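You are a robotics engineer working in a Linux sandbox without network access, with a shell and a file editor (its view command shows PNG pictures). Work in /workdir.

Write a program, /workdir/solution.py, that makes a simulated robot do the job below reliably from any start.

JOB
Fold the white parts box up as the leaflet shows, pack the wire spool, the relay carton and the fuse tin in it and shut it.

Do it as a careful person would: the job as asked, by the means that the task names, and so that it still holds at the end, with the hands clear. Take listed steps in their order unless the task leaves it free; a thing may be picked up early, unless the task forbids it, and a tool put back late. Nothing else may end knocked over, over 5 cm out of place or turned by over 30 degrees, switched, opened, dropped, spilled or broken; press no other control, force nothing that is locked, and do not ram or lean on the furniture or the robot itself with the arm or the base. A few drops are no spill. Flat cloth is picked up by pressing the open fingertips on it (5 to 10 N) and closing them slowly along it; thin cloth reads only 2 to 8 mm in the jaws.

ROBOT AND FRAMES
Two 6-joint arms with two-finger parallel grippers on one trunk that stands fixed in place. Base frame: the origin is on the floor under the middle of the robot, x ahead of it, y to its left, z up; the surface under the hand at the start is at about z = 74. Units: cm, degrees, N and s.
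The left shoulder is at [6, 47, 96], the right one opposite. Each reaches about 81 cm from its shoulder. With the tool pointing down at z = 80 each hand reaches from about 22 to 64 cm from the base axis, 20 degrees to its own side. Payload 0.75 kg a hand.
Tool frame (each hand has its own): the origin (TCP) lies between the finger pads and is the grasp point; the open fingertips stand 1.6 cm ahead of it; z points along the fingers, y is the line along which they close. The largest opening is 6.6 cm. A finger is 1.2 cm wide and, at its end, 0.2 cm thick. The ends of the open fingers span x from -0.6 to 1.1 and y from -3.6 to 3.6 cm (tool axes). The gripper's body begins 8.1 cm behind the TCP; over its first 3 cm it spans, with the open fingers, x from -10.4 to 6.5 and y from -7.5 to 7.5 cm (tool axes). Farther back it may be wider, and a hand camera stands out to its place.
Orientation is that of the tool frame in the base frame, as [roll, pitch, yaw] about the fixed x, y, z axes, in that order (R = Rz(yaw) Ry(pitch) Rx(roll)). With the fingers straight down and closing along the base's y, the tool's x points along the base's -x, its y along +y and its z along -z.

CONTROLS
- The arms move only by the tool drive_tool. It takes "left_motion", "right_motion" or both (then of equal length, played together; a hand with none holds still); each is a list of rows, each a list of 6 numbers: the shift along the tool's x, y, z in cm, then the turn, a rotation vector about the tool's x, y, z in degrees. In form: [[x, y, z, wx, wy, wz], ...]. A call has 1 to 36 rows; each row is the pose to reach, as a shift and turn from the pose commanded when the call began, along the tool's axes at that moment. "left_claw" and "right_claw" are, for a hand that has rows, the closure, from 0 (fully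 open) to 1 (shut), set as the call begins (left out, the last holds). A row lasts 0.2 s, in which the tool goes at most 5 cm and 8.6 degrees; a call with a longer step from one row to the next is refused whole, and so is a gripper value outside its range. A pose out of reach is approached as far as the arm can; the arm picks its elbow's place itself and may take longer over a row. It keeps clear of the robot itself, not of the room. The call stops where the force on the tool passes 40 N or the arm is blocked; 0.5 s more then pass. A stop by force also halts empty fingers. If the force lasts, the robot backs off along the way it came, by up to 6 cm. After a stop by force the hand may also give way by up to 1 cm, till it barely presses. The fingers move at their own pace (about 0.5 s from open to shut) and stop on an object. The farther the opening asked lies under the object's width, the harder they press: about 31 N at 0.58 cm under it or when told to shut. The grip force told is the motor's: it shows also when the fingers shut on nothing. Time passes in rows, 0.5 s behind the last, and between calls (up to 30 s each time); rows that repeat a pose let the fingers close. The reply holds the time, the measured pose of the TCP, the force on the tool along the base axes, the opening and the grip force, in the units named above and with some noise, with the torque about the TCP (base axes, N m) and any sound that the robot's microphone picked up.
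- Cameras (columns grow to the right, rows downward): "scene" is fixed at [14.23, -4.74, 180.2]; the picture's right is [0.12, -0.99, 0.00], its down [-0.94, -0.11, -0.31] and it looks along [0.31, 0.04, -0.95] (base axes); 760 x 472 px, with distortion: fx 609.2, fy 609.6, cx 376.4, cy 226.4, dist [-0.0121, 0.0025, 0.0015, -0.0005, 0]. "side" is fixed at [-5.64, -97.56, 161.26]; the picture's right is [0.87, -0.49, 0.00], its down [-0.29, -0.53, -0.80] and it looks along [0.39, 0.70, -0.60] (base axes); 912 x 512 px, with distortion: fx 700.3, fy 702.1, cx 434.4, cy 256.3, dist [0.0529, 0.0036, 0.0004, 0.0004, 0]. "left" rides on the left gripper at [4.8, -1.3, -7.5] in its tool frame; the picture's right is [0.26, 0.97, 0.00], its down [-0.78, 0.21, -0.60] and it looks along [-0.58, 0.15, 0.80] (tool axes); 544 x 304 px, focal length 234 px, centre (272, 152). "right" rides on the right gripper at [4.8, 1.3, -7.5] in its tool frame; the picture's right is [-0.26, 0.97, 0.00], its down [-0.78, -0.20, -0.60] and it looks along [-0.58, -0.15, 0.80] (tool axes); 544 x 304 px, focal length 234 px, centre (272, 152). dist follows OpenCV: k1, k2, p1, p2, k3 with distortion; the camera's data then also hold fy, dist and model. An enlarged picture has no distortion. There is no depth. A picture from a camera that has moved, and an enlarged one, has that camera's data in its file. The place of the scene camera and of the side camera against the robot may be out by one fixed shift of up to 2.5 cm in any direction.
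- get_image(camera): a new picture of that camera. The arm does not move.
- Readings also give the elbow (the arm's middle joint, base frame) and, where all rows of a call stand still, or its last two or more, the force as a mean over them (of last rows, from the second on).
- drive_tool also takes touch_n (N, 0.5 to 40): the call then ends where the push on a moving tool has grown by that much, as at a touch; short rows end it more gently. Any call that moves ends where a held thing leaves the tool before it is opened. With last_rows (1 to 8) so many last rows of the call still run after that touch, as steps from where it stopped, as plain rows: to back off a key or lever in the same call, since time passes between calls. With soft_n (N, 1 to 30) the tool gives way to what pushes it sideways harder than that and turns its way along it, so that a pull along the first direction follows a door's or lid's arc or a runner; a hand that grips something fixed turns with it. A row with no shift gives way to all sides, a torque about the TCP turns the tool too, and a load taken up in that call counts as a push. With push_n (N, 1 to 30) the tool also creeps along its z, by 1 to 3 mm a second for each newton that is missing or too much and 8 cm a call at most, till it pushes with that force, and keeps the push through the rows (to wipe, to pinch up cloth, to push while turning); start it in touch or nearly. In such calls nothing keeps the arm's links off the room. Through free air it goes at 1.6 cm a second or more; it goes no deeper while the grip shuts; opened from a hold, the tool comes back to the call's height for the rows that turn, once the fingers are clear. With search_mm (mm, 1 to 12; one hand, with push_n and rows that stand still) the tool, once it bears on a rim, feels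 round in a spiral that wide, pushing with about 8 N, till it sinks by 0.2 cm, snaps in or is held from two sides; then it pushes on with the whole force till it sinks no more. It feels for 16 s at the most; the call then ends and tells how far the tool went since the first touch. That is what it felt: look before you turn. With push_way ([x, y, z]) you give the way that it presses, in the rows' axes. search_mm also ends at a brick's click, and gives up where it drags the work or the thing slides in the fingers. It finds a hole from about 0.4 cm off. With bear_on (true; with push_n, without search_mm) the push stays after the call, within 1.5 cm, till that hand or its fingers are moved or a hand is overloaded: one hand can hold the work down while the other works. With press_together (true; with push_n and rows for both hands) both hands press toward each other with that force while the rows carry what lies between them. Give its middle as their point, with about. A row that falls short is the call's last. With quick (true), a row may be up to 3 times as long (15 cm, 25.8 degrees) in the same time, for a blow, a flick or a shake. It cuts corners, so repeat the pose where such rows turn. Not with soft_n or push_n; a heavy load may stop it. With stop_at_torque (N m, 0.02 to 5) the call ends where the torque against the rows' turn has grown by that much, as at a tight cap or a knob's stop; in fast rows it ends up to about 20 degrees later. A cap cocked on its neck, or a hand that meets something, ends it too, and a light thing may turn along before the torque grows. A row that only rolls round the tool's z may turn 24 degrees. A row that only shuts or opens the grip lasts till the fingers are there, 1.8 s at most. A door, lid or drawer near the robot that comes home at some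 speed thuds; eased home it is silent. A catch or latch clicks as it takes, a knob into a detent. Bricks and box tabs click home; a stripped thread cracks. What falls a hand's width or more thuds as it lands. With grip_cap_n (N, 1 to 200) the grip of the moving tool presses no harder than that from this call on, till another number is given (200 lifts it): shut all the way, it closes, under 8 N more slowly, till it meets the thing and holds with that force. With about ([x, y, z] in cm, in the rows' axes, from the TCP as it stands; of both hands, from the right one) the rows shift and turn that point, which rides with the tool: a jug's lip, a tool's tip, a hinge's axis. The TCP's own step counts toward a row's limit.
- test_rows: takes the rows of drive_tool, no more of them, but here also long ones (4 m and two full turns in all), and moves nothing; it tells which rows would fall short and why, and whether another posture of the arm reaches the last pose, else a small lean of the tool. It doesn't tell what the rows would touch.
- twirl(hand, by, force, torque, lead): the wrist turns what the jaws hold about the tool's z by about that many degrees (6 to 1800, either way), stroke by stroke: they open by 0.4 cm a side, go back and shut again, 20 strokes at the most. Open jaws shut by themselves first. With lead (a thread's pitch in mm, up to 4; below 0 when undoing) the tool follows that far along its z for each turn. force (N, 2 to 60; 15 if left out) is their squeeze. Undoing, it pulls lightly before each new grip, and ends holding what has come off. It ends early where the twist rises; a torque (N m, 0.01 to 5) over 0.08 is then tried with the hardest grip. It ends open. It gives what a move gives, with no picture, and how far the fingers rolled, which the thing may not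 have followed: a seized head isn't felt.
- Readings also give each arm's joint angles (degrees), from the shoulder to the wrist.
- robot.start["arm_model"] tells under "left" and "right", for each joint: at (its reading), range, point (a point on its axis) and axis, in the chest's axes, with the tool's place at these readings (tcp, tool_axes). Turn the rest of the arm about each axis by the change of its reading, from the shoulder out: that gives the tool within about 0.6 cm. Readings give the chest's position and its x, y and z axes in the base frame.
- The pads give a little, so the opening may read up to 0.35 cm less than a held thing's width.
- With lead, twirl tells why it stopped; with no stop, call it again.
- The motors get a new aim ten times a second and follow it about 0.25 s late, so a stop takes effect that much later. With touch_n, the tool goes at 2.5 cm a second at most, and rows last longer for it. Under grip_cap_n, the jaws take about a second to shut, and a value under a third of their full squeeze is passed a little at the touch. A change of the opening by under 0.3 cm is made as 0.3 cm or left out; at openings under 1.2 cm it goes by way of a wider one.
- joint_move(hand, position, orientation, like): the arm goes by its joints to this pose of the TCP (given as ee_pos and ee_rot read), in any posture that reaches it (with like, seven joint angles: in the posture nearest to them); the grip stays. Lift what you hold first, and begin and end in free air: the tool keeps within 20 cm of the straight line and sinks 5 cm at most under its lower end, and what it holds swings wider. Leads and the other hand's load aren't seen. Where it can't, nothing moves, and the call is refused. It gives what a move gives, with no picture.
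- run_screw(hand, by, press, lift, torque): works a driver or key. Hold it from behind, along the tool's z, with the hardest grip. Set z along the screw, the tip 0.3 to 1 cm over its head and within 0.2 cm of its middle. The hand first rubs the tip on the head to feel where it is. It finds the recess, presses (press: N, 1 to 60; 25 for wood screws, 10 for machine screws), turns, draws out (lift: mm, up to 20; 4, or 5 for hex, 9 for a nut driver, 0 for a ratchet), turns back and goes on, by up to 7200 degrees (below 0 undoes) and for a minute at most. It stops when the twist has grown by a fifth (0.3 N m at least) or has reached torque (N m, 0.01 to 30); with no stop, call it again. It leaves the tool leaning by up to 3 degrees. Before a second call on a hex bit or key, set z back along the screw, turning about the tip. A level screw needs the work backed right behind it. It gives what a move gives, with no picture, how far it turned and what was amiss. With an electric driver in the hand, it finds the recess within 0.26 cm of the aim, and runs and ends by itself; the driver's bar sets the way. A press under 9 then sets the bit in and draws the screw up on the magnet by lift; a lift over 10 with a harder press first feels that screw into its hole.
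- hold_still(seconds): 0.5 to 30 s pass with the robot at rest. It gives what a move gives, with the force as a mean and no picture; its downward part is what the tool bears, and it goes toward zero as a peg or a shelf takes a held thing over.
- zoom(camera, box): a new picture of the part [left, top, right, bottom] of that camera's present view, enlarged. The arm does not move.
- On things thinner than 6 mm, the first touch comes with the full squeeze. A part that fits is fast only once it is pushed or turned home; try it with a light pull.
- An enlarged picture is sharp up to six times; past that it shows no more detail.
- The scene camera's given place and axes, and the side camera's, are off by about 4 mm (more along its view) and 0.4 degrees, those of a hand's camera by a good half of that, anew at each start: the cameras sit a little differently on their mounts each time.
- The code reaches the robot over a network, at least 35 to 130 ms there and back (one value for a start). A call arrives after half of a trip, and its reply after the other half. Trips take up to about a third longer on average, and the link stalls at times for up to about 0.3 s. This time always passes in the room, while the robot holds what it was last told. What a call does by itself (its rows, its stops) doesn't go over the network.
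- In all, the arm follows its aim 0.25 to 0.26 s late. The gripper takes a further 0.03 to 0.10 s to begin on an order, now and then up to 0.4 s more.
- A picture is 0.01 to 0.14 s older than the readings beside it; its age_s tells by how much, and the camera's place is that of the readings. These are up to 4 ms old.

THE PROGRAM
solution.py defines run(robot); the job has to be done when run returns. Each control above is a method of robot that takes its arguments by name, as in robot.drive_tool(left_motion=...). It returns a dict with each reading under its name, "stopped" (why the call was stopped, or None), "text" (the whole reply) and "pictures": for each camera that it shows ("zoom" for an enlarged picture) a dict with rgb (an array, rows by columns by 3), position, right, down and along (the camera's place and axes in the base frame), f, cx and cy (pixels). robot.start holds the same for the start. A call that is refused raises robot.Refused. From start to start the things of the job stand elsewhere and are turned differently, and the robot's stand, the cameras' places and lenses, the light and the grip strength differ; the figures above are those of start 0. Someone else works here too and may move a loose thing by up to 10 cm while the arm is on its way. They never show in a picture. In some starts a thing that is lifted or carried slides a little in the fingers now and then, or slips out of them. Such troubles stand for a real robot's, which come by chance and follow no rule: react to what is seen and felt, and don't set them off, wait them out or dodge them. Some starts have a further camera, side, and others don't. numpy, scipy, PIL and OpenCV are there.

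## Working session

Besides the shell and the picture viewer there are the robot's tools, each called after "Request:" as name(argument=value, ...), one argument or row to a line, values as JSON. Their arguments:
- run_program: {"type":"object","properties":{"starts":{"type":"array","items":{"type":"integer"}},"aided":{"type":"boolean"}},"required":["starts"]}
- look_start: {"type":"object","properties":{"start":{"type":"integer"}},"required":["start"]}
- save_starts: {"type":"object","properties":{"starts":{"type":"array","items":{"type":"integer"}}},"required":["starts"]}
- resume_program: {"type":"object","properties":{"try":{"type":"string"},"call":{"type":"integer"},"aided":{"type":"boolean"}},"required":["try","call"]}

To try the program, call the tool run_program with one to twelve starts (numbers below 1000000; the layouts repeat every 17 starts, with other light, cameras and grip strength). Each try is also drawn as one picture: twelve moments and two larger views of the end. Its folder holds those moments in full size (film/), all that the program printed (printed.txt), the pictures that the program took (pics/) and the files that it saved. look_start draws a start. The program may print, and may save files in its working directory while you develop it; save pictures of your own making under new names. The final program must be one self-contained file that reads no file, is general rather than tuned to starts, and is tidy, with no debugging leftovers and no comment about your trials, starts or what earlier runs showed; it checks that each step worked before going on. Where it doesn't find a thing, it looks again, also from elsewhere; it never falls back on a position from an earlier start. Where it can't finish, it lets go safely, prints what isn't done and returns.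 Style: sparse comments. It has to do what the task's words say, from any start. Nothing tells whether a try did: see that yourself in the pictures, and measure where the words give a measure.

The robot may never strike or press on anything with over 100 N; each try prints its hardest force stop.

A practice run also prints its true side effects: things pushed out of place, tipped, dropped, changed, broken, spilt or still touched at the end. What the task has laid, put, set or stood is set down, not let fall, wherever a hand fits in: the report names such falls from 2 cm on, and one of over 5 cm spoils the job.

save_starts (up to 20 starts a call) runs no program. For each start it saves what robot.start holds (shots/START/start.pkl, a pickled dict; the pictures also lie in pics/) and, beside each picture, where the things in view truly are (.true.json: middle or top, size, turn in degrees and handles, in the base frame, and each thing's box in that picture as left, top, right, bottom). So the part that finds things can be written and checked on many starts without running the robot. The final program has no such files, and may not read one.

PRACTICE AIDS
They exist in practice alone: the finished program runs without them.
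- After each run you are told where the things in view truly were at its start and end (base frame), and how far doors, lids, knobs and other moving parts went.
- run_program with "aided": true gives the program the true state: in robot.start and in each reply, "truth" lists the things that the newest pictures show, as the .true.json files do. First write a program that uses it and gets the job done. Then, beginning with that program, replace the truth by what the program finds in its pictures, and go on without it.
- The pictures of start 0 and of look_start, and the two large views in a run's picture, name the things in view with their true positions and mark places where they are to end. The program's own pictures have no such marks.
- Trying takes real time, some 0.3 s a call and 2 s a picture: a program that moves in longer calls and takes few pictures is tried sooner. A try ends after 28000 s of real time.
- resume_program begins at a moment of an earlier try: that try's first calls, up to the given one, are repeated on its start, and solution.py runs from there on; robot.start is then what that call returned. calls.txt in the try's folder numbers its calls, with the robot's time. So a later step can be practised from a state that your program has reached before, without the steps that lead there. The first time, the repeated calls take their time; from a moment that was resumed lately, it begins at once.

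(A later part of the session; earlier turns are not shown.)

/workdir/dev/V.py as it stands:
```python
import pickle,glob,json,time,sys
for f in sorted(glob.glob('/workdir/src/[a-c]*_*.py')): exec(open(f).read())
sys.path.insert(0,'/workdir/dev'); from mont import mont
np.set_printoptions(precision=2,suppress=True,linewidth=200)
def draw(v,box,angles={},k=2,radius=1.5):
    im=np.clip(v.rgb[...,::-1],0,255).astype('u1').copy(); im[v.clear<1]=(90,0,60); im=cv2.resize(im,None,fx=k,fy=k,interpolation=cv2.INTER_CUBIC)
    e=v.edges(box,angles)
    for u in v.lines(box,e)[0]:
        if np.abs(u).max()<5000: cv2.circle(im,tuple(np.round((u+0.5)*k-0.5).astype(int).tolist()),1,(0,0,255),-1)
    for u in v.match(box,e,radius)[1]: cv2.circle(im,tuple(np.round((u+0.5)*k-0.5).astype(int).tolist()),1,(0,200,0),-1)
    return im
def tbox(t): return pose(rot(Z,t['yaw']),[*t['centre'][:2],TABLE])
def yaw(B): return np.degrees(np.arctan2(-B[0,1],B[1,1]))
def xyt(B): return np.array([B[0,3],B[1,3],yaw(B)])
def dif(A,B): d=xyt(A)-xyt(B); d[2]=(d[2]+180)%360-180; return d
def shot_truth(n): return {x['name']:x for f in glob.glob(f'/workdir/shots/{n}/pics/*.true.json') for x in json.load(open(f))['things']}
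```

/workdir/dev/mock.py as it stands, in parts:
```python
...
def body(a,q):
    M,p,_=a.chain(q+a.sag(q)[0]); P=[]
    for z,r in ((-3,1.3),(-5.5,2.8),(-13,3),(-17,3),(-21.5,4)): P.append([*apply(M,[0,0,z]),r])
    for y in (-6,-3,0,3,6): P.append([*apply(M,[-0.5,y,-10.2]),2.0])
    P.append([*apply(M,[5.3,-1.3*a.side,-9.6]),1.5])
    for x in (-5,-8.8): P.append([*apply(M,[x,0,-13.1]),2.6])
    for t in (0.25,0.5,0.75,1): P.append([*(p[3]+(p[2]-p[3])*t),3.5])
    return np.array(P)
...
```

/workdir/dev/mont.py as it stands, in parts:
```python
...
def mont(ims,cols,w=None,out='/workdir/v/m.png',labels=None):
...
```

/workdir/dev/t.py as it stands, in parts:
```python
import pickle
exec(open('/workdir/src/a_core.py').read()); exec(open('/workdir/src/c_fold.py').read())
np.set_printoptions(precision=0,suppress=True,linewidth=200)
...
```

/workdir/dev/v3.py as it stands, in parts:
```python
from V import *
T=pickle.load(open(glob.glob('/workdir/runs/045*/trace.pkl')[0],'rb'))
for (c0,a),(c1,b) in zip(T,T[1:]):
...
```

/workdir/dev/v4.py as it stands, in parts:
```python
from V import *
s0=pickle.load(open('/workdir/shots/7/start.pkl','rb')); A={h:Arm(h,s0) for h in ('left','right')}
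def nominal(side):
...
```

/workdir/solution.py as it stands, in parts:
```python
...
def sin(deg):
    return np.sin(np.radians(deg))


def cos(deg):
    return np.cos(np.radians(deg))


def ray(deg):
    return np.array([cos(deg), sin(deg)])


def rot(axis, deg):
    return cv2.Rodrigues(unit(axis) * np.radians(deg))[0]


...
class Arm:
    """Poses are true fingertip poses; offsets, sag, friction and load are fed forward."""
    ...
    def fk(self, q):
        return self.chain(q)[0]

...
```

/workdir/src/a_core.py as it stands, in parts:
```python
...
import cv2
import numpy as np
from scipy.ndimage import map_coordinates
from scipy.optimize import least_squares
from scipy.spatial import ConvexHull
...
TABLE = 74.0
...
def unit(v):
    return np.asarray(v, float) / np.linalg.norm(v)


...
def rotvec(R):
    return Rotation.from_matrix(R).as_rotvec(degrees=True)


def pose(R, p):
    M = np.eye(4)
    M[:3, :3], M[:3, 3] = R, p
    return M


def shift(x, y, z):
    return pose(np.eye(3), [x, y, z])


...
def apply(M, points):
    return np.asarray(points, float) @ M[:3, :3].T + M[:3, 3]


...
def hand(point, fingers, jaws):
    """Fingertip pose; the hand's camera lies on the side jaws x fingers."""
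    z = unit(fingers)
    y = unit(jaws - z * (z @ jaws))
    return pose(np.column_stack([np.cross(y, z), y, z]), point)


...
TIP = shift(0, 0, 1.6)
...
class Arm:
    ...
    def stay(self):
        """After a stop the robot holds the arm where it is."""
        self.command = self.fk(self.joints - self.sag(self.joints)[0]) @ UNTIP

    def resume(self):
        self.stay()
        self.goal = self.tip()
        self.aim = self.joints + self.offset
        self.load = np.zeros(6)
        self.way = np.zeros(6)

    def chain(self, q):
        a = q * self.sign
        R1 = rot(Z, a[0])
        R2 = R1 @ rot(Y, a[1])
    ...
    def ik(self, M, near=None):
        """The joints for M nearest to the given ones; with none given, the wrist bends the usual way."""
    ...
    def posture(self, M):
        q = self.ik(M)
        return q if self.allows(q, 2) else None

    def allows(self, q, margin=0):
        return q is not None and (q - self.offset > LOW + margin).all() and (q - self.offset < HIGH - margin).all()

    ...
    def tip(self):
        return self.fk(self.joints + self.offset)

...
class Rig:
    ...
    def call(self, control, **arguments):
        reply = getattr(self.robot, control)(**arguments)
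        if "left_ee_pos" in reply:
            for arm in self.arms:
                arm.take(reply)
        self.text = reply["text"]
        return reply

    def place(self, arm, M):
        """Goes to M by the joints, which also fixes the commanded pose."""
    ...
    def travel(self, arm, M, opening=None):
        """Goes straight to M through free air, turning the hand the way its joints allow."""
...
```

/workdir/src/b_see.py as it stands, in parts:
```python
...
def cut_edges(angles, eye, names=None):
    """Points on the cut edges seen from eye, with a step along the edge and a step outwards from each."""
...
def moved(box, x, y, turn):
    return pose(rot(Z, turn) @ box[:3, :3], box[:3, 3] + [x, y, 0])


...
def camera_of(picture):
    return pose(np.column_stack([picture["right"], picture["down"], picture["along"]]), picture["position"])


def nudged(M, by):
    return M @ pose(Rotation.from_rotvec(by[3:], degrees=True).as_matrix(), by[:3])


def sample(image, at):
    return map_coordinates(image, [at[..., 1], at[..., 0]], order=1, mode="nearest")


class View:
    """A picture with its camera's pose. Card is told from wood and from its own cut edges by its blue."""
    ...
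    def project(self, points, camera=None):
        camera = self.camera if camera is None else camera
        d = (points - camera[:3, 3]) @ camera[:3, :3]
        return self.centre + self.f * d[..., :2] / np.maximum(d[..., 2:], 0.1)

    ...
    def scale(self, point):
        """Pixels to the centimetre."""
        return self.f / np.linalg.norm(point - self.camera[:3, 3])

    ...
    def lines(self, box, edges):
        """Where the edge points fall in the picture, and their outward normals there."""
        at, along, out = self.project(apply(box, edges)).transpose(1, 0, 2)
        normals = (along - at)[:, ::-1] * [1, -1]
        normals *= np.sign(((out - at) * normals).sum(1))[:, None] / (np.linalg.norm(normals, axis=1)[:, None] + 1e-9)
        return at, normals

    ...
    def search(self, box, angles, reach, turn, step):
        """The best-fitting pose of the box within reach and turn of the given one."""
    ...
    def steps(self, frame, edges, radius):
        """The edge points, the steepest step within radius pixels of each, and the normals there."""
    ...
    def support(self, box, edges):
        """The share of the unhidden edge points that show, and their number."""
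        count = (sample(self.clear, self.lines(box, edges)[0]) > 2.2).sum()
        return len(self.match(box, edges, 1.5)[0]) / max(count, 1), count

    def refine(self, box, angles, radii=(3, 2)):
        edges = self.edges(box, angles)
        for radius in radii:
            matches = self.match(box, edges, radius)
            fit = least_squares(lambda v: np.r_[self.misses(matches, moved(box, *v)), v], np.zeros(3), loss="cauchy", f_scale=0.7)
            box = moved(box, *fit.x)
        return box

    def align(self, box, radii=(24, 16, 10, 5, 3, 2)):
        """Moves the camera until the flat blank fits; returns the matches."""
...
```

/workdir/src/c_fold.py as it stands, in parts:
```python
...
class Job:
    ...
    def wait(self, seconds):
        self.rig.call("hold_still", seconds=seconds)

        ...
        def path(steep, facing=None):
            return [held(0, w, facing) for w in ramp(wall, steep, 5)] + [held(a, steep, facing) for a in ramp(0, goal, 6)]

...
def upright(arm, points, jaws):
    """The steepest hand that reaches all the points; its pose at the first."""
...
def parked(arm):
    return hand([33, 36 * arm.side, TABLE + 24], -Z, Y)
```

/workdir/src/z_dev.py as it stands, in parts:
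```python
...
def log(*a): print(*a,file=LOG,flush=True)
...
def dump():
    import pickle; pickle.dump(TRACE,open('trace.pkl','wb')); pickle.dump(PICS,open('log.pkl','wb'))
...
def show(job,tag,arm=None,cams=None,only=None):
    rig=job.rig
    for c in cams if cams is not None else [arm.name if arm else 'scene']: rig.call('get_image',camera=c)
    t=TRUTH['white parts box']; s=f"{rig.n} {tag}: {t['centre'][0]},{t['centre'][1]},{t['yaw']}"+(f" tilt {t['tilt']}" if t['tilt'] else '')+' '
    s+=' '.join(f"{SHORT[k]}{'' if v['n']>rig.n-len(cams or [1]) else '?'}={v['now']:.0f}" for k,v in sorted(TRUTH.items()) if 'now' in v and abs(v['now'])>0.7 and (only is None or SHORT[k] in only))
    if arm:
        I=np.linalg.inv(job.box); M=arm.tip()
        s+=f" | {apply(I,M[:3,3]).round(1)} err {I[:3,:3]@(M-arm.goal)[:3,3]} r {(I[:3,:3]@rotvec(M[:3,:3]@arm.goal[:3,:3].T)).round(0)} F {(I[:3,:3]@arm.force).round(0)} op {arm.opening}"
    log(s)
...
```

```bash
cd /workdir && python3 - <<'E'
import pickle,glob,json,numpy as np
for n in range(17):
    s=pickle.load(open(f'shots/{n}/start.pkl','rb'))
    T={x['name']:x for f in glob.glob(f'shots/{n}/pics/*.true.json') for x in json.load(open(f))['things']}
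    out=[]
    for k,v in T.items():
        if 'centre' in v and not k.startswith('white parts box '): out.append(f"{k[:9]} {v['centre'][0]:.0f},{v['centre'][1]:.0f},{v.get('yaw',0):.0f}")
    p=s['pictures']['scene']
    print(n,'|'.join(sorted(out)),'cam',np.round(p['position']),round(p['f']),p['rgb'].shape[:2],'side' if 'side' in s['pictures'] else '')
print(json.dumps(list(T.values()))[:2500])
E
```

```text
0 fuse tin 50,-42,130|relay car 25,-30,-153|white par 48,7,158|wire spoo 60,39,27 cam [ 14.  -5. 180.] 609 (472, 760) side
1 fuse tin 41,-38,-72|relay car 26,-31,-39|white par 33,10,-142|wire spoo 54,39,175 cam [  5.  -1. 177.] 609 (472, 760) side
2 fuse tin 39,-45,-76|relay car 58,-28,-153|white par 39,-9,14|wire spoo 36,41,26 cam [ 10.  -2. 181.] 570 (472, 760) side
3 fuse tin 44,-34,91|relay car 27,-33,44|white par 46,7,170|wire spoo 27,26,-37 cam [  8.  37. 206.] 578 (472, 760) side
4 fuse tin 42,-27,91|relay car 55,-31,170|white par 42,4,-22|wire spoo 31,36,-29 cam [  7.  22. 174.] 448 (472, 760) side
5 fuse tin 65,-21,-118|relay car 51,-30,57|white par 43,16,-157|wire spoo 51,43,169 cam [ 47.  -9. 177.] 410 (472, 760) side
6 fuse tin 33,-38,-175|relay car 33,-30,-161|white par 41,2,-164|wire spoo 48,33,70 cam [ 29. -35. 180.] 457 (472, 760) side
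7 fuse tin 66,-20,46|relay car 59,-34,71|white par 46,-1,172|wire spoo 38,43,162 cam [-10.   7. 209.] 645 (472, 760) side
8 fuse tin 46,-38,-31|relay car 35,-33,-77|white par 39,3,-152|wire spoo 32,34,35 cam [ 22. -28. 174.] 420 (472, 760) side
9 fuse tin 53,-30,52|relay car 39,-32,45|white par 45,12,165|wire spoo 34,36,-87 cam [  8.  37. 205.] 645 (472, 760) side
10 fuse tin 53,-28,-84|relay car 36,-32,-89|white par 44,6,142|wire spoo 45,34,123 cam [ 65.  17. 169.] 567 (472, 760) side
11 fuse tin 60,-33,64|relay car 51,-40,133|white par 38,6,-156|wire spoo 52,46,62 cam [ 21. -24. 179.] 552 (472, 760) side
12 fuse tin 38,-30,-8|relay car 49,-32,145|white par 40,-2,-13|wire spoo 36,46,-85 cam [ -1.  10. 213.] 645 (472, 760) side
13 fuse tin 30,-38,-82|relay car 44,-32,57|white par 47,9,171|wire spoo 35,31,156 cam [ 21. -21. 180.] 397 (472, 760) side
14 fuse tin 34,-28,-16|relay car 46,-37,177|white par 40,11,-176|wire spoo 47,38,-88 cam [ -3.  -4. 206.] 645 (472, 760) side
15 fuse tin 52,-36,-78|relay car 35,-34,-81|white par 33,5,-153|wire spoo 34,34,31 cam [ -4. -17. 206.] 645 (472, 760) side
16 fuse tin 44,-29,63|relay car 28,-33,-157|white par 41,-1,-10|wire spoo 46,46,29 cam [ 10.   8. 182.] 594 (472, 760) side
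[{"name": "white parts box", "centre": [41.3, -0.9, 74.1], "size": [17.3, 15.3, 0.3], "yaw": -10.0, "tilt": 0, "foot_top_z": [74.0, 74.3], "box": [56, 0, 203, 79]}, {"name": "wire spool", "centre": [45.8, 45.9, 74.9], "size": [4.8, 4.8, 1.8], "yaw": 29.0, "tilt": 0, "foot_top_z": [74.0, 75.8], "box": [413, 140, 450, 167]}, {"name": "white parts box inside", "top": [41.3, -0.8, 74.3], "size": [14.6, 11.6], "yaw": -10.0}, {"name": "relay carton", "centre": [28.3, -32.8, 74.9], "size": [5.6, 4.0, 1.9], "yaw": -157.0, "tilt": 0, "foot_top_z": [74.0, 75.9]}, {"name": "fuse tin", "centre": [44.1, -28.8, 74.8], "size": [6.1, 3.7, 1.7], "yaw": 63.0, "tilt": 0, "foot_top_z": [74.0, 75.7]}, {"name": "white parts box left lid wing", "centre": [34.7, 21.0, 74.1], "handles": [[33.2, 22.5, 74.1]], "moves": "turns", "axis": [0.17, 0.99, 0.0], "pivot": [36.6, 20.3, 74.1], "now": 0.0, "shut_open": [90.0, 0.0], "box": [255, 0, 354, 66]}, {"name": "white parts box lid", "centre": [44.7, 18.9, 74.1], "moves": "turns", "axis": [0.99, -0.17, 0.0], "pivot": [43.5, 11.9, 74.1], "now": 0.0, "shut_open": [90.0, 0.0], "box": [206, 11, 348, 159]}, {"name": "white parts box left back ear", "centre": [31.9, 11.1, 74.1], "handles": [[33.3, 13.2, 74.1]], "moves": "turns", "axis": [0.99, -0.17, 0.0], "pivot": [31.3, 8.2, 74.1], "now": 0.0, "shut_open": [90.0, 0.0], "box": [246, 0, 258, 6]}, {"name": "white parts box back wall", "centre": [43.0, 9.3, 74.1], "moves": "turns", "axis": [0.99, -0.17, 0.0], "pivot": [42.6, 6.6, 74.1], "now": -0.0, "shut_open": [90.0, 0.0], "box": [180, 0, 252, 125]}, {"name": "white parts box lid flap", "centre": [46.3, 28.1, 74.1], "handles": [[46.5, 29.6, 74.1]], "moves": "turns", "axis": [0.99, -0.17, 0.0], "pivot": [45.9, 25.9, 74.1], "now": 0.0, "shut_open": [90.0, 0.0],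 "box": [289, 73, 366, 162]}, {"name": "white parts box right lid wing", "centre": [54.8, 17.5, 74.1], "handles": [[56.7, 18.5, 74.1]], "moves": "turns", "axis": [-0.17, -0.99, 0.0], "pivot": [52.8, 17.5, 74.1], "now": 0.0, "shut_open": [90.0, 0.0], "box": [208, 125, 283, 173]}, {"name": "white parts box left side", "centre": [30.1, 1.0, 74.1], "moves": "turns", "axis": [0.17, 0.99, 0.0], "pivot": [32.7, 0.5, 74.1], "now": -0.0, "shut_open": [90.0, 0.0]}, {"name": "white parts box right back ear", "centre": [54.1, 7.3, 74.1], "handles": [[54.1, 9.6, 74.1]], "moves": "turns", "axis": [0.99, -0.17, 0.0], "pivot": [53.7, 4.4, 74.1], "now": 0.0, "shut_open": [90.0, 0.0], "box": [167, 116, 206, 
```

View /workdir/start0/pics/000_scene.png

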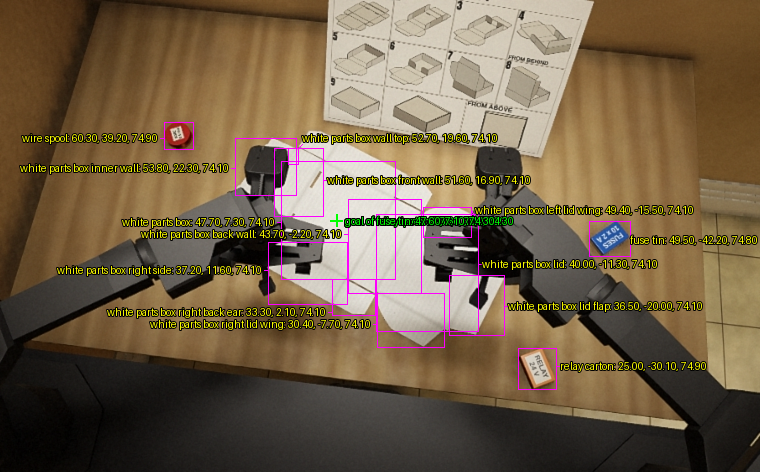

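View /workdir/runs/050_start7/film.png

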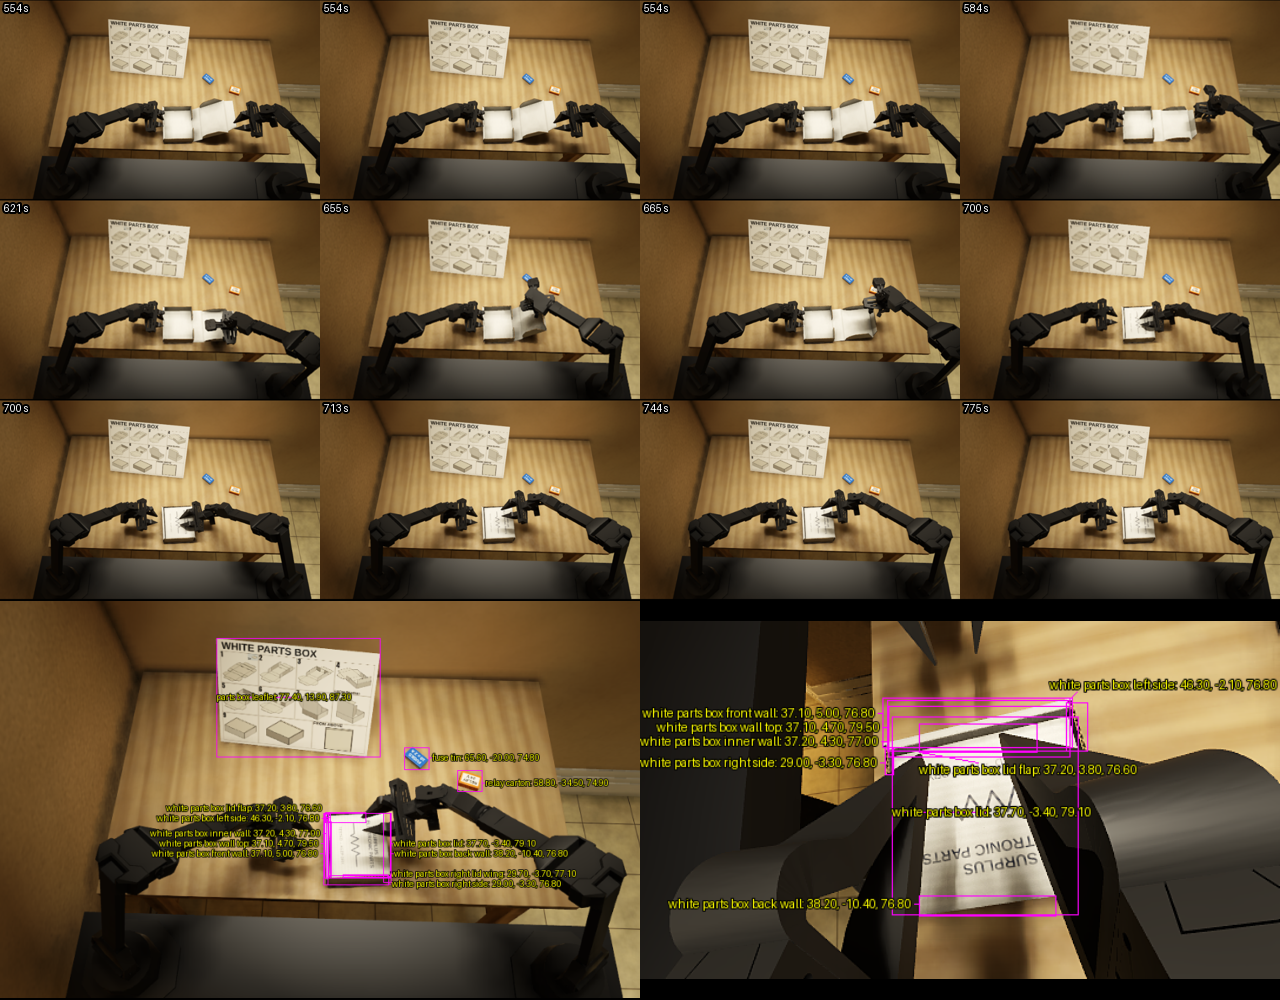

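```bash
cd /workdir && python3 - <<'E'
import sys; sys.path.insert(0,'dev')
from mont import mont
mont([f'shots/{n}/pics/'+__import__('glob').glob(f'shots/{n}/pics/*scene.png')[0].split('/')[-1] for n in range(1,17)],4,480,labels=list(range(1,17)))
E
```

```text
(no output)
```

View /workdir/v/m.png

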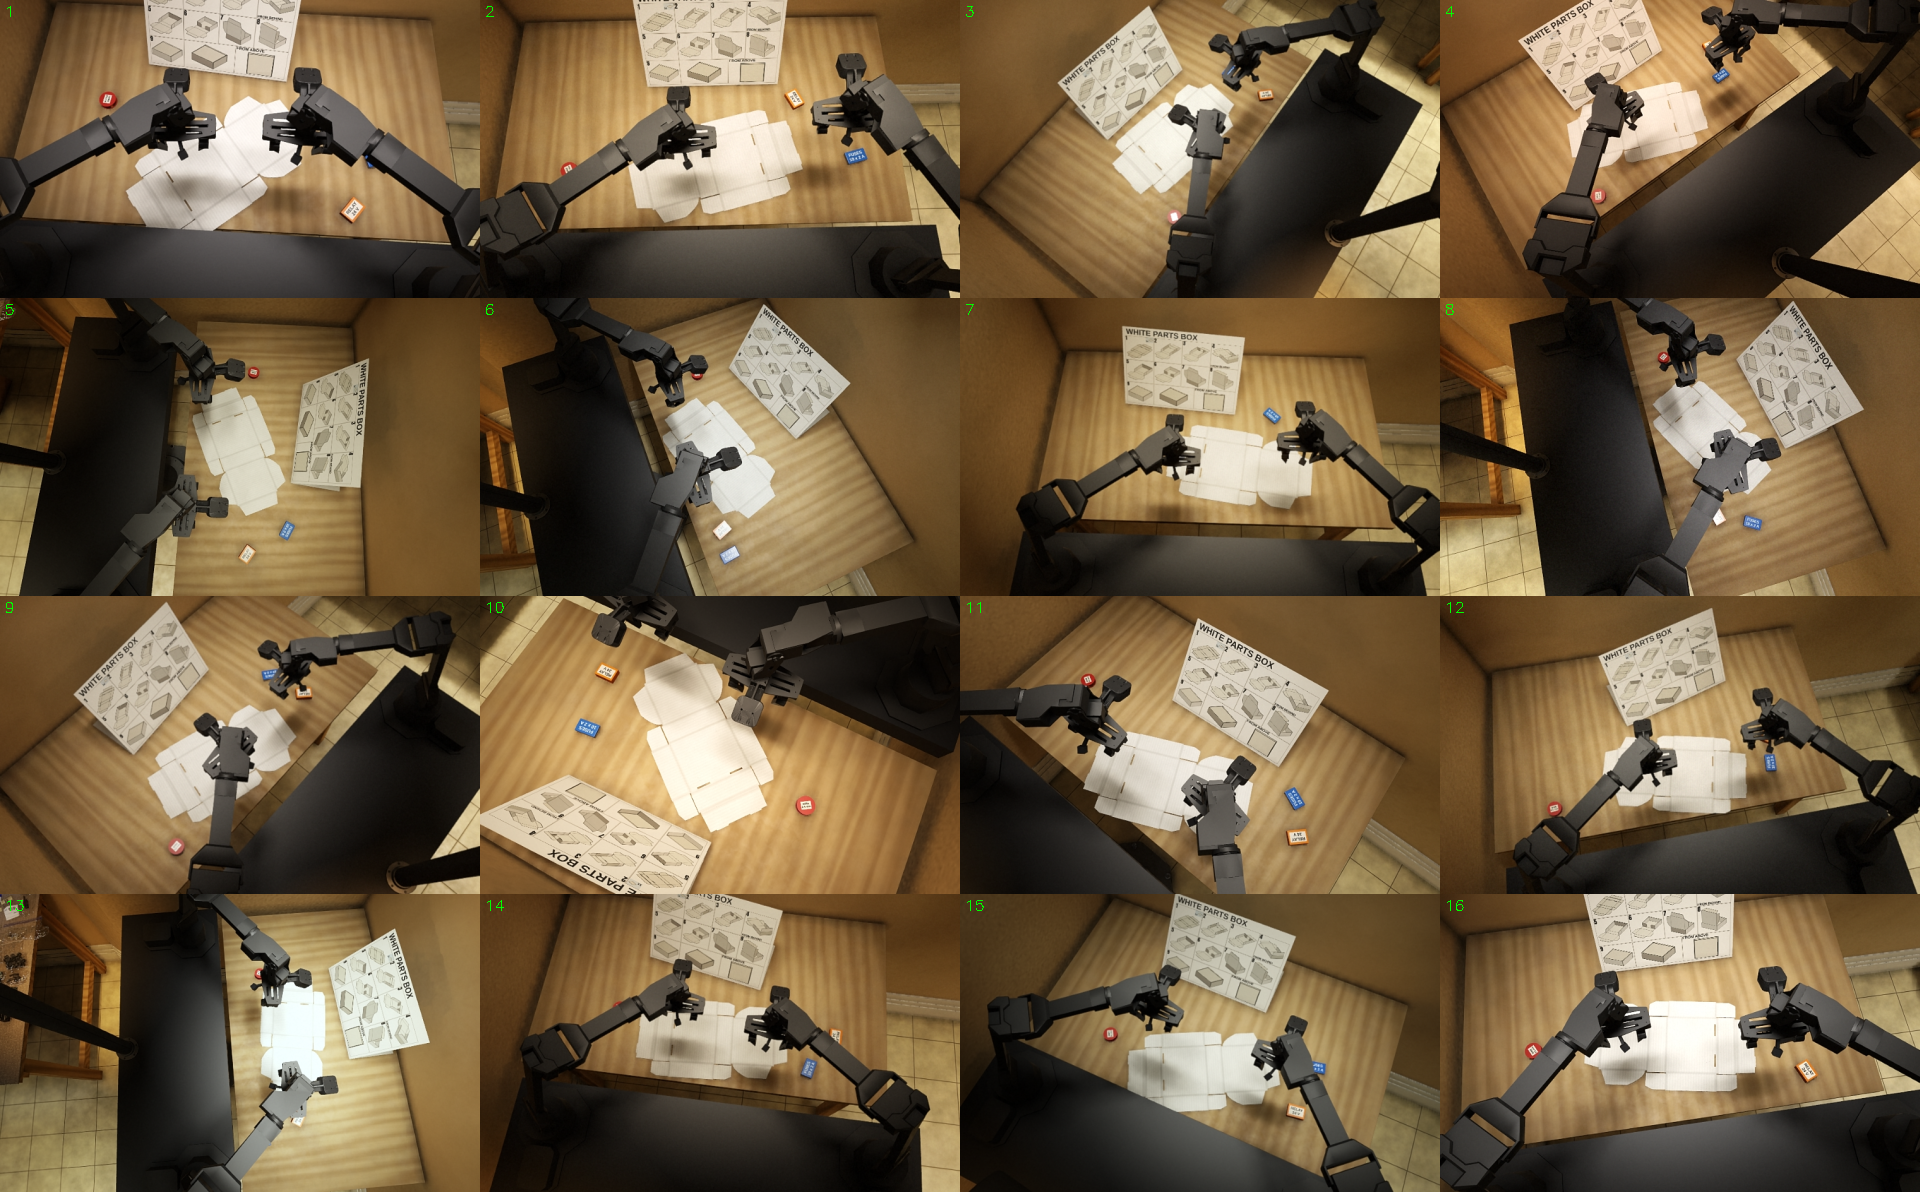

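```bash
cd /workdir/dev && cat > v7.py <<'E'
from V import *
ims=[]
for n in range(17):
    s=pickle.load(open(f'/workdir/shots/{n}/start.pkl','rb')); p=s['pictures']['scene']; v=View(p,camera_of(p)); B=tbox(shot_truth(n)['white parts box'])
    b=v.search(B,{},4,4,0.4); v.camera=B@np.linalg.inv(b)@v.camera
    k=3; xs=np.arange(100,10,-1/k); ys=np.arange(75,-75,-1/k); G=np.stack([*np.meshgrid(xs,ys,indexing='ij'),np.full((len(xs),len(ys)),74.)],-1)
    uv=v.project(G).astype('f4'); im=cv2.remap(v.rgb[...,::-1],uv[...,0],uv[...,1],cv2.INTER_LINEAR).clip(0,255).astype('u1').copy()
    for y in (50,40,-40,-50): cv2.line(im,(int((75-y)*k),0),(int((75-y)*k),999),(0,255,0),1)
    for x in (20,60): cv2.line(im,(0,int((100-x)*k)),(999,int((100-x)*k)),(0,255,0),1)
    ims.append(im)
mont(ims,4,450,labels=list(range(17)))
E
python3 v7.py; grep -h leaflet /workdir/runs/050_start7/printed.txt | head -2; python3 -c "
import json,glob
for n in range(17):
    for f in glob.glob(f'/workdir/shots/{n}/pics/*.true.json'):
        T=[t for t in json.load(open(f))['things'] if 'leaflet' in t['name']]
        if T: print(n,T[0]); break
"
```

```text
(no output)
```

View /workdir/v/m.png

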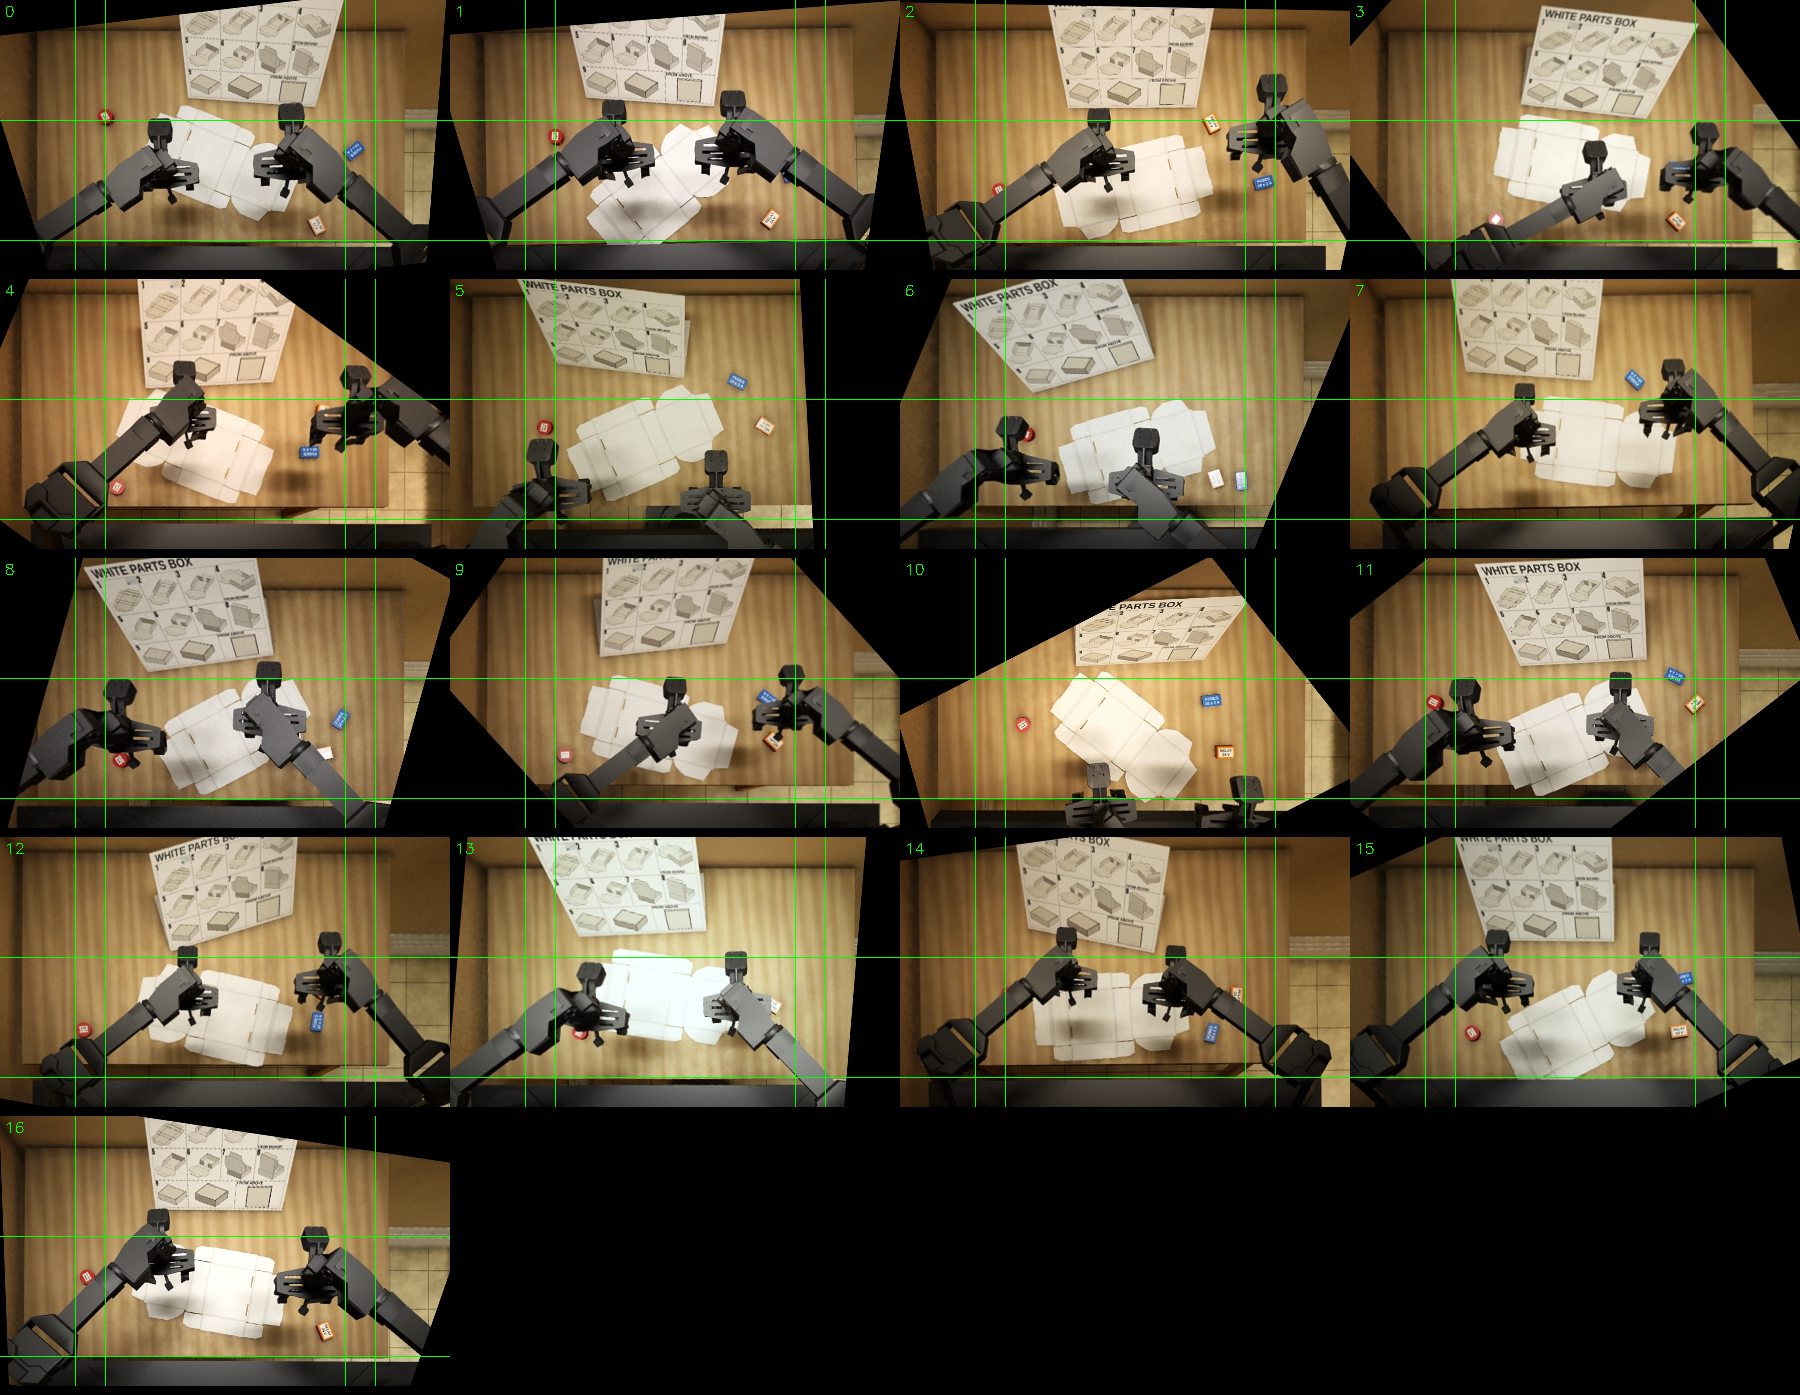

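```bash
cd /workdir/dev && cat > v8.py <<'E'
from V import *
import re
exec(re.search(r'def body.*?return np.array\(P\)',open('mock.py').read(),re.S)[0])
rng=np.random.default_rng(1)
s0=pickle.load(open('/workdir/shots/7/start.pkl','rb')); a=Arm('right',s0)
N=pose(rot(Z,15)@np.array([[0,-.8,-.6],[1,0,0],[0,-.6,.8]]),[4.78,1.25,-9.1])
v=View(s0['pictures']['right'],N); clear=v.clear.copy()
Bs=[tbox(shot_truth(n)['white parts box']) for n in range(17)]; Mi=np.diag([1,-1,1,1.]); Bs+=[Mi@B for B in Bs]
E=cut_edges({},np.array([0,0,50.]))[::2]
def seen(C,B):
    v.camera=C; at,n=v.lines(B,E); d=(apply(B,E[:,0])-C[:3,3])@C[:3,2]
    ok=(d>3)&(at[:,0]>3)&(at[:,0]<540)&(at[:,1]>3)&(at[:,1]<300); ok[ok]=sample(clear,at[ok])>3
    return at,n,ok
def cam(q,x): return a.fk(q+x[:6])@nudged(N,x[6:12])
cands=[]
while len(cands)<250:
    p=np.array([rng.uniform(24,50),rng.uniform(-34,6),rng.uniform(85,104)]); lean=rng.uniform(0,55); az=rng.uniform(0,360)
    M=hand(p,np.r_[ray(az)*sin(lean),-cos(lean)],np.r_[ray(rng.uniform(0,360)),0]); q=a.posture(M)
    if q is None or not a.allows(q,12) or q[4]<22 or abs(q[3])>100 or abs(q[5])>150: continue
    P=body(a,q)
    if (P[:,2]-P[:,3]).min()<83 or (np.hypot(np.maximum(P[:,0]-16,0),np.maximum(P[:,2]-83.3,0))-P[:,3]).min()<5 or (P[:,0]+P[:,3]).max()>56: continue
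    C=M@N; cnt=[seen(C,B)[2].sum() for B in Bs[::3]]
    if min(cnt)<55: continue
    cnt=[seen(C,B)[2].sum() for B in Bs]
    if min(cnt)<55: continue
    B=Bs[14]; at,n,ok=seen(C,B); W=apply(B,E[ok,0])
    J=np.column_stack([((v.project(W,nudged(C,e*1e-3))-at[ok])*n[ok]).sum(1)/1e-3 for e in np.eye(6)])
    S=np.linalg.inv(J.T@J/0.8**2)+np.diag([.04]*3+[.08]*3)**2
    def rel(x): D=np.linalg.inv(C)@B@np.linalg.inv(moved(B,*x[12:]))@cam(q,x); return np.r_[D[:3,3],rotvec(D[:3,:3])]
    H=np.column_stack([rel(e*1e-3)/1e-3 for e in np.eye(15)])
    cands.append((q,H.T@np.linalg.inv(S)@H,M,min(cnt)))
work=[]
for r in ('038','044','045','050','025'):
    for c,st in pickle.load(open(glob.glob(f'/workdir/runs/{r}_*')[0]+'/trace.pkl','rb')):
        for h in ('left','right'):
            if st[h]['goal'][2,3]<78: work.append(st[h]['aim'])
work=work[::7]; G=[]
for q in work:
    M=a.fk(q)
    def f(x):
        T=a.fk(q+x[:6]); b=moved(Bs[14],*x[12:]); T=Bs[14]@np.linalg.inv(b)@T
        return np.r_[T[:3,3]-M[:3,3],3*(T[2,1]-M[2,1])]
    G.append(np.column_stack([f(e*1e-3)/1e-3 for e in np.eye(15)]))
G=np.array(G); prior=np.diag(1/np.array([1,1,1,3,3,3,.07,.07,.1,.2,.2,.2,5,5,5])**2)
def cost(sel): S=np.linalg.inv(prior+sum(cands[i][1] for i in sel)); return np.sqrt(np.einsum('wij,jk,wik->i',G,S,G)/len(G))
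for n in (4,5,6,8):
    sel=list(range(n))
    for it in range(3):
        for k in range(n): sel[k]=min((i for i in range(len(cands)) if i not in sel[:k]+sel[k+1:]),key=lambda i:(cost(sel[:k]+[i]+sel[k+1:])**2).sum())
    print(n,cost(sel).round(3))
    for i in sel: print('   ',cands[i][0].round(0),cands[i][2][:3,3].round(0),cands[i][2][:3,2],cands[i][3])
print(a.posture(parked(a)))
E
time python3 v8.py
```

```text
4 [0.04 0.04 0.04 0.01]
    [  4.  20. 116.  54.  75. -95.] [ 37. -28.  88.] [-0.27  0.76 -0.59] 68
    [ 74.  31.  68. -12.  82. 134.] [24. -0. 93.] [ 0.19 -0.07 -0.98] 56
    [ 40.  30.  74.  31.  41. 142.] [49. -2. 96.] [ 0.23  0.64 -0.73] 69
    [ 84.  25.  96. -50.  74.  36.] [26. -7. 91.] [ 0.73 -0.16 -0.67] 56
5 [0.03 0.03 0.04 0.  ]
    [  4.  20. 116.  54.  75. -95.] [ 37. -28.  88.] [-0.27  0.76 -0.59] 68
    [51. 48. 44. 21. 95. 46.] [34. -0. 91.] [-0.35  0.13 -0.93] 71
    [ 40.  30.  74.  31.  41. 142.] [49. -2. 96.] [ 0.23  0.64 -0.73] 69
    [ 84.  25.  96. -50.  74.  36.] [26. -7. 91.] [ 0.73 -0.16 -0.67] 56
    [ 55.  14. 122. -64.  33. -44.] [ 39. -18.  86.] [ 0.64  0.05 -0.77] 57
6 [0.03 0.03 0.04 0.  ]
    [  4.  20. 116.  54.  75. -95.] [ 37. -28.  88.] [-0.27  0.76 -0.59] 68
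    [ 84.  25.  96. -50.  74.  36.] [26. -7. 91.] [ 0.73 -0.16 -0.67] 56
    [ 74.  31.  68. -12.  82. 134.] [24. -0. 93.] [ 0.19 -0.07 -0.98] 56
    [ 55.  14. 122. -64.  33. -44.] [ 39. -18.  86.] [ 0.64  0.05 -0.77] 57
    [51. 48. 44. 21. 95. 46.] [34. -0. 91.] [-0.35  0.13 -0.93] 71
    [  3.  13. 113.  62.  45. 138.] [ 50. -31.  91.] [ 0.34  0.65 -0.68] 138
8 [0.03 0.03 0.03 0.  ]
    [ 84.  25.  96. -50.  74.  36.] [26. -7. 91.] [ 0.73 -0.16 -0.67] 56
    [  4.  20. 116.  54.  75. -95.] [ 37. -28.  88.] [-0.27  0.76 -0.59] 68
    [  3.  13. 113.  62.  45. 138.] [ 50. -31.  91.] [ 0.34  0.65 -0.68] 138
    [ 74.  31.  68. -12.  82. 134.] [24. -0. 93.] [ 0.19 -0.07 -0.98] 56
    [ 40.  30.  74.  31.  41. 142.] [49. -2. 96.] [ 0.23  0.64 -0.73] 69
    [ 58.  16. 106.   8.  54.  46.] [ 26. -11.  86.] [-0.05  0.14 -0.99] 82
    [ 55.  14. 122. -64.  33. -44.] [ 39. -18.  86.] [ 0.64  0.05 -0.77] 57
    [51. 48. 44. 21. 95. 46.] [34. -0. 91.] [-0.35  0.13 -0.93] 71
[ 22.17 -11.24 114.77   0.    76.48  22.17]
real	0m10.410s
user	0m10.418s
sys	0m0.116s
```

```bash
cd /workdir && cat > src/b_tune.py <<'E'


# ---------------------------------------------------------------- calibration

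LOOKS = [(3, 13, 113, 62, 45, 138), (74, 31, 68, -12, 82, 134), (51, 48, 44, 21, 95, 46),
         (84, 25, 96, -50, 74, 36), (55, 14, 122, -64, 33, -44), (4, 20, 116, 54, 75, -95)]
FINGER = np.array([(1.4, 4.41, -2.5), (0.92, 3.31, -0.08), (-0.07, 3.28, -0.14), (-1.08, 3.56, -3.0)])
DOUBT = np.array([1, 1, 1, 3, 3, 3, 0.25, 0.25, 0.45, 0.22, 0.22, 0.22])  # joint offsets, then the camera's mount


def finger_edges():
    """The outlines of the open fingertips, as seen by the hand's camera."""
    edges = []
    for side in (1, -1):
        corners = FINGER * [1, side, 1]
        inside = corners.mean(0) + [0, 0.3 * side, -1]
        for a, b in zip(corners, corners[1:]):
            for point in a + np.outer(np.linspace(0.15, 0.85, 6), b - a):
                edges.append([point, point + 0.1 * unit(b - a), point + 0.05 * (inside - point)])
    return np.array(edges)


class Eyes:
    def __init__(self, rig):
        self.rig = rig
        pictures = rig.robot.start["pictures"]
        self.mounts = {arm: inv(arm.read @ TIP) @ camera_of(pictures[arm.name]) for arm in rig.arms}
        self.errors = {arm: np.zeros(6) for arm in rig.arms}
        self.whole = View(pictures["scene"], camera_of(pictures["scene"]))
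        self.correction = np.eye(4)

    def hand(self, arm):
        picture = self.rig.call("get_image", camera=arm.name)["pictures"][arm.name]
        joints = arm.ik(camera_of(picture) @ inv(self.mounts[arm]), arm.joints)
        view = View(picture, arm.fk(joints + arm.offset) @ nudged(self.mounts[arm], self.errors[arm]))
        view.joints = joints
        return view

    def scene(self, middle=None, size=None):
        """The scene camera's picture, or its enlarged part round a point."""
        if middle is None:
            picture = self.rig.call("get_image", camera="scene")["pictures"]["scene"]
        else:
            at = self.whole.project(middle, self.correction @ self.whole.camera)
            frame = np.array(self.whole.rgb.shape[1::-1])
            half = np.minimum(self.whole.scale(middle) * size / 2, frame / 2)
            at = np.clip(at, half, frame - half)
            picture = self.rig.call("zoom", camera="scene", box=np.r_[at - half, at + half].astype(int).tolist())["pictures"]["zoom"]
        return View(picture, self.correction @ camera_of(picture))

    def find_blank(self):
        view = self.scene()
        box = view.search(shift(42, 0, TABLE), {}, 24, 180, 1.2)
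        box = view.refine(view.search(box, {}, 1.5, 5, 0.3), {})
        return box if view.support(box, view.edges(box, {}))[0] > 0.5 else None

    def sight(self, arm, box):
        """Matches the flat blank's edges in the hand's picture; None if it does not show."""
        view = self.hand(arm)
        view.camera = box @ inv(view.search(box, {}, 7, 8, 0.8)) @ view.camera
        matches = view.align(box)
        return (arm, view, matches) if len(matches[0]) > 50 and view.support(box, view.edges(box, {}))[0] > 0.6 else None

    def calibrate(self, box, sights):
        """Fits the blank's pose, the joints' offsets and the hand cameras' mounts; returns the pose and the mean miss."""
        arms, fingers = self.rig.arms, finger_edges()

        def misses(v):
            values, parts = dict(zip(arms, v[3:].reshape(2, 12))), []
            for (arm, view, matches), tips in zip(sights, outlines):
                mount = nudged(self.mounts[arm], values[arm][6:])
                parts += [view.misses(matches, moved(box, *v[:3]), arm.fk(view.joints + values[arm][:6]) @ mount),
                          view.misses(tips, np.eye(4), mount)]
            return np.concatenate(parts)

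        v = np.zeros(27)
        for radius in (20, 12, 6, 3, 2):
            outlines = []
            for arm, view, _ in sights:
                view.camera = nudged(self.mounts[arm], v[3:].reshape(2, 12)[arms.index(arm), 6:])
                outlines.append(view.steps(np.eye(4), fingers, radius))
            v = least_squares(lambda v: np.r_[misses(v), v[:3] * 0.05, v[3:] / np.tile(DOUBT, 2) * 1.5], v, max_nfev=12,
                              loss="soft_l1" if radius == 20 else "cauchy", f_scale=radius / 5 + 0.5).x
        for arm, values in zip(arms, v[3:].reshape(2, 12)):
            arm.offset, self.errors[arm] = values[:6], values[6:]
            arm.recalibrated()
        return moved(box, *v[:3]), np.abs(misses(v)).mean()

    def settle_scene(self, box, seen):
        """Corrects the scene camera, which showed the blank at seen, by the blank's true pose."""
        self.correction = box @ inv(seen) @ self.correction
        view = self.scene(apply(box, [0, 6, 0]), 60)
        before = view.camera
        view.align(box, (8, 5, 3, 2))
        self.correction = view.camera @ inv(before) @ self.correction
E
python3 - <<'E'
import re
p='/workdir/src/a_core.py'; s=open(p).read()
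s=s.replace("import numpy as np\n","import numpy as np\nfrom numpy.linalg import inv, norm\n")
s=s.replace("np.linalg.inv","inv").replace("np.linalg.norm","norm")
s=s.replace('''    def resume(self):
        self.stay()
        self.goal = self.tip()
        self.aim = self.joints + self.offset
        self.load = np.zeros(6)
        self.way = np.zeros(6)
''','''    def resume(self):
        self.stay()
        self.recalibrated()
        self.load = np.zeros(6)
        self.way = np.zeros(6)

    def recalibrated(self):
        self.goal = self.tip()
        self.aim = self.joints + self.offset
''')
open(p,'w').write(s)
for f in ('b_see','c_fold'):
    p=f'/workdir/src/{f}.py'; s=open(p).read(); s=s.replace("np.linalg.inv","inv").replace("np.linalg.norm","norm"); open(p,'w').write(s)
E
cp src/z_dev.py dev/z_dev_old.py; cp src/c_fold.py dev/c_fold_old.py
cat > dev/x9.py <<'E'
DEBUG=True
def run(robot):
    import time
    for t in robot.start.get('truth') or []: TRUTH[t['name'].replace('white parts box ','')]=dict(t,n=0)
    rig=Rig(robot); eyes=Eyes(rig); job=Job(rig); JOB.append(job)
    try:
        for a in rig.arms: rig.place(a,parked(a))
        seen=eyes.find_blank(); sights=[]
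        for a in rig.arms:
            for q in LOOKS:
                s=rig.travel(a,a.fk(np.array(q,float))); job.wait(0.5); sights.append(eyes.sight(a,seen))
                if s: log('stopped',s)
            rig.travel(a,parked(a))
        again=eyes.find_blank()
        log('views',[s and len(s[2][0]) for s in sights],'moved',(again-seen)[:2,3])
        t0=time.time(); box,miss=eyes.calibrate(seen,[s for s in sights if s])
        t=TRUTH['white parts box']
        log('box',box[:2,3],round(np.degrees(np.arctan2(box[1,0],box[0,0])),1),'true',t['centre'],t['yaw'],'miss',round(miss,2),'t',round(time.time()-t0,1))
        for a in rig.arms: log(a.name,a.offset,eyes.errors[a])
        eyes.settle_scene(box,again); log('scene',(eyes.correction@eyes.whole.camera-eyes.whole.camera)[:3,3],rotvec(eyes.correction[:3,:3]))
        cal=dict(box=box,correction=eyes.correction,**{a.name:(a.offset,eyes.errors[a],eyes.mounts[a]) for a in rig.arms})
        import pickle; pickle.dump(cal,open('cal.pkl','wb'))
        for a in rig.arms: rig.travel(a,hand([24,50*a.side,TABLE+30],-Z,Y))
        eyes.scene()
        for a in rig.arms: eyes.scene(np.array([45,36*a.side,TABLE]),55)
        for a in rig.arms:
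            rig.travel(a,hand([40,36*a.side,TABLE+24],-Z,Y)); job.wait(0.5); eyes.hand(a)
        for name in ('wire spool','relay carton','fuse tin'):
            c=np.array(TRUTH[name]['centre']); a=rig.arms[int(c[1]<0)]
            rig.travel(a,upright(a,[c+[0,0,8]],Y)); job.wait(0.5); eyes.hand(a); log(name,c,TRUTH[name]['centre'])
    except Failed as e: log('FAILED',e); print(e)
    finally: dump()
E
dev/mk x9.py
```

```text
(no output)
```

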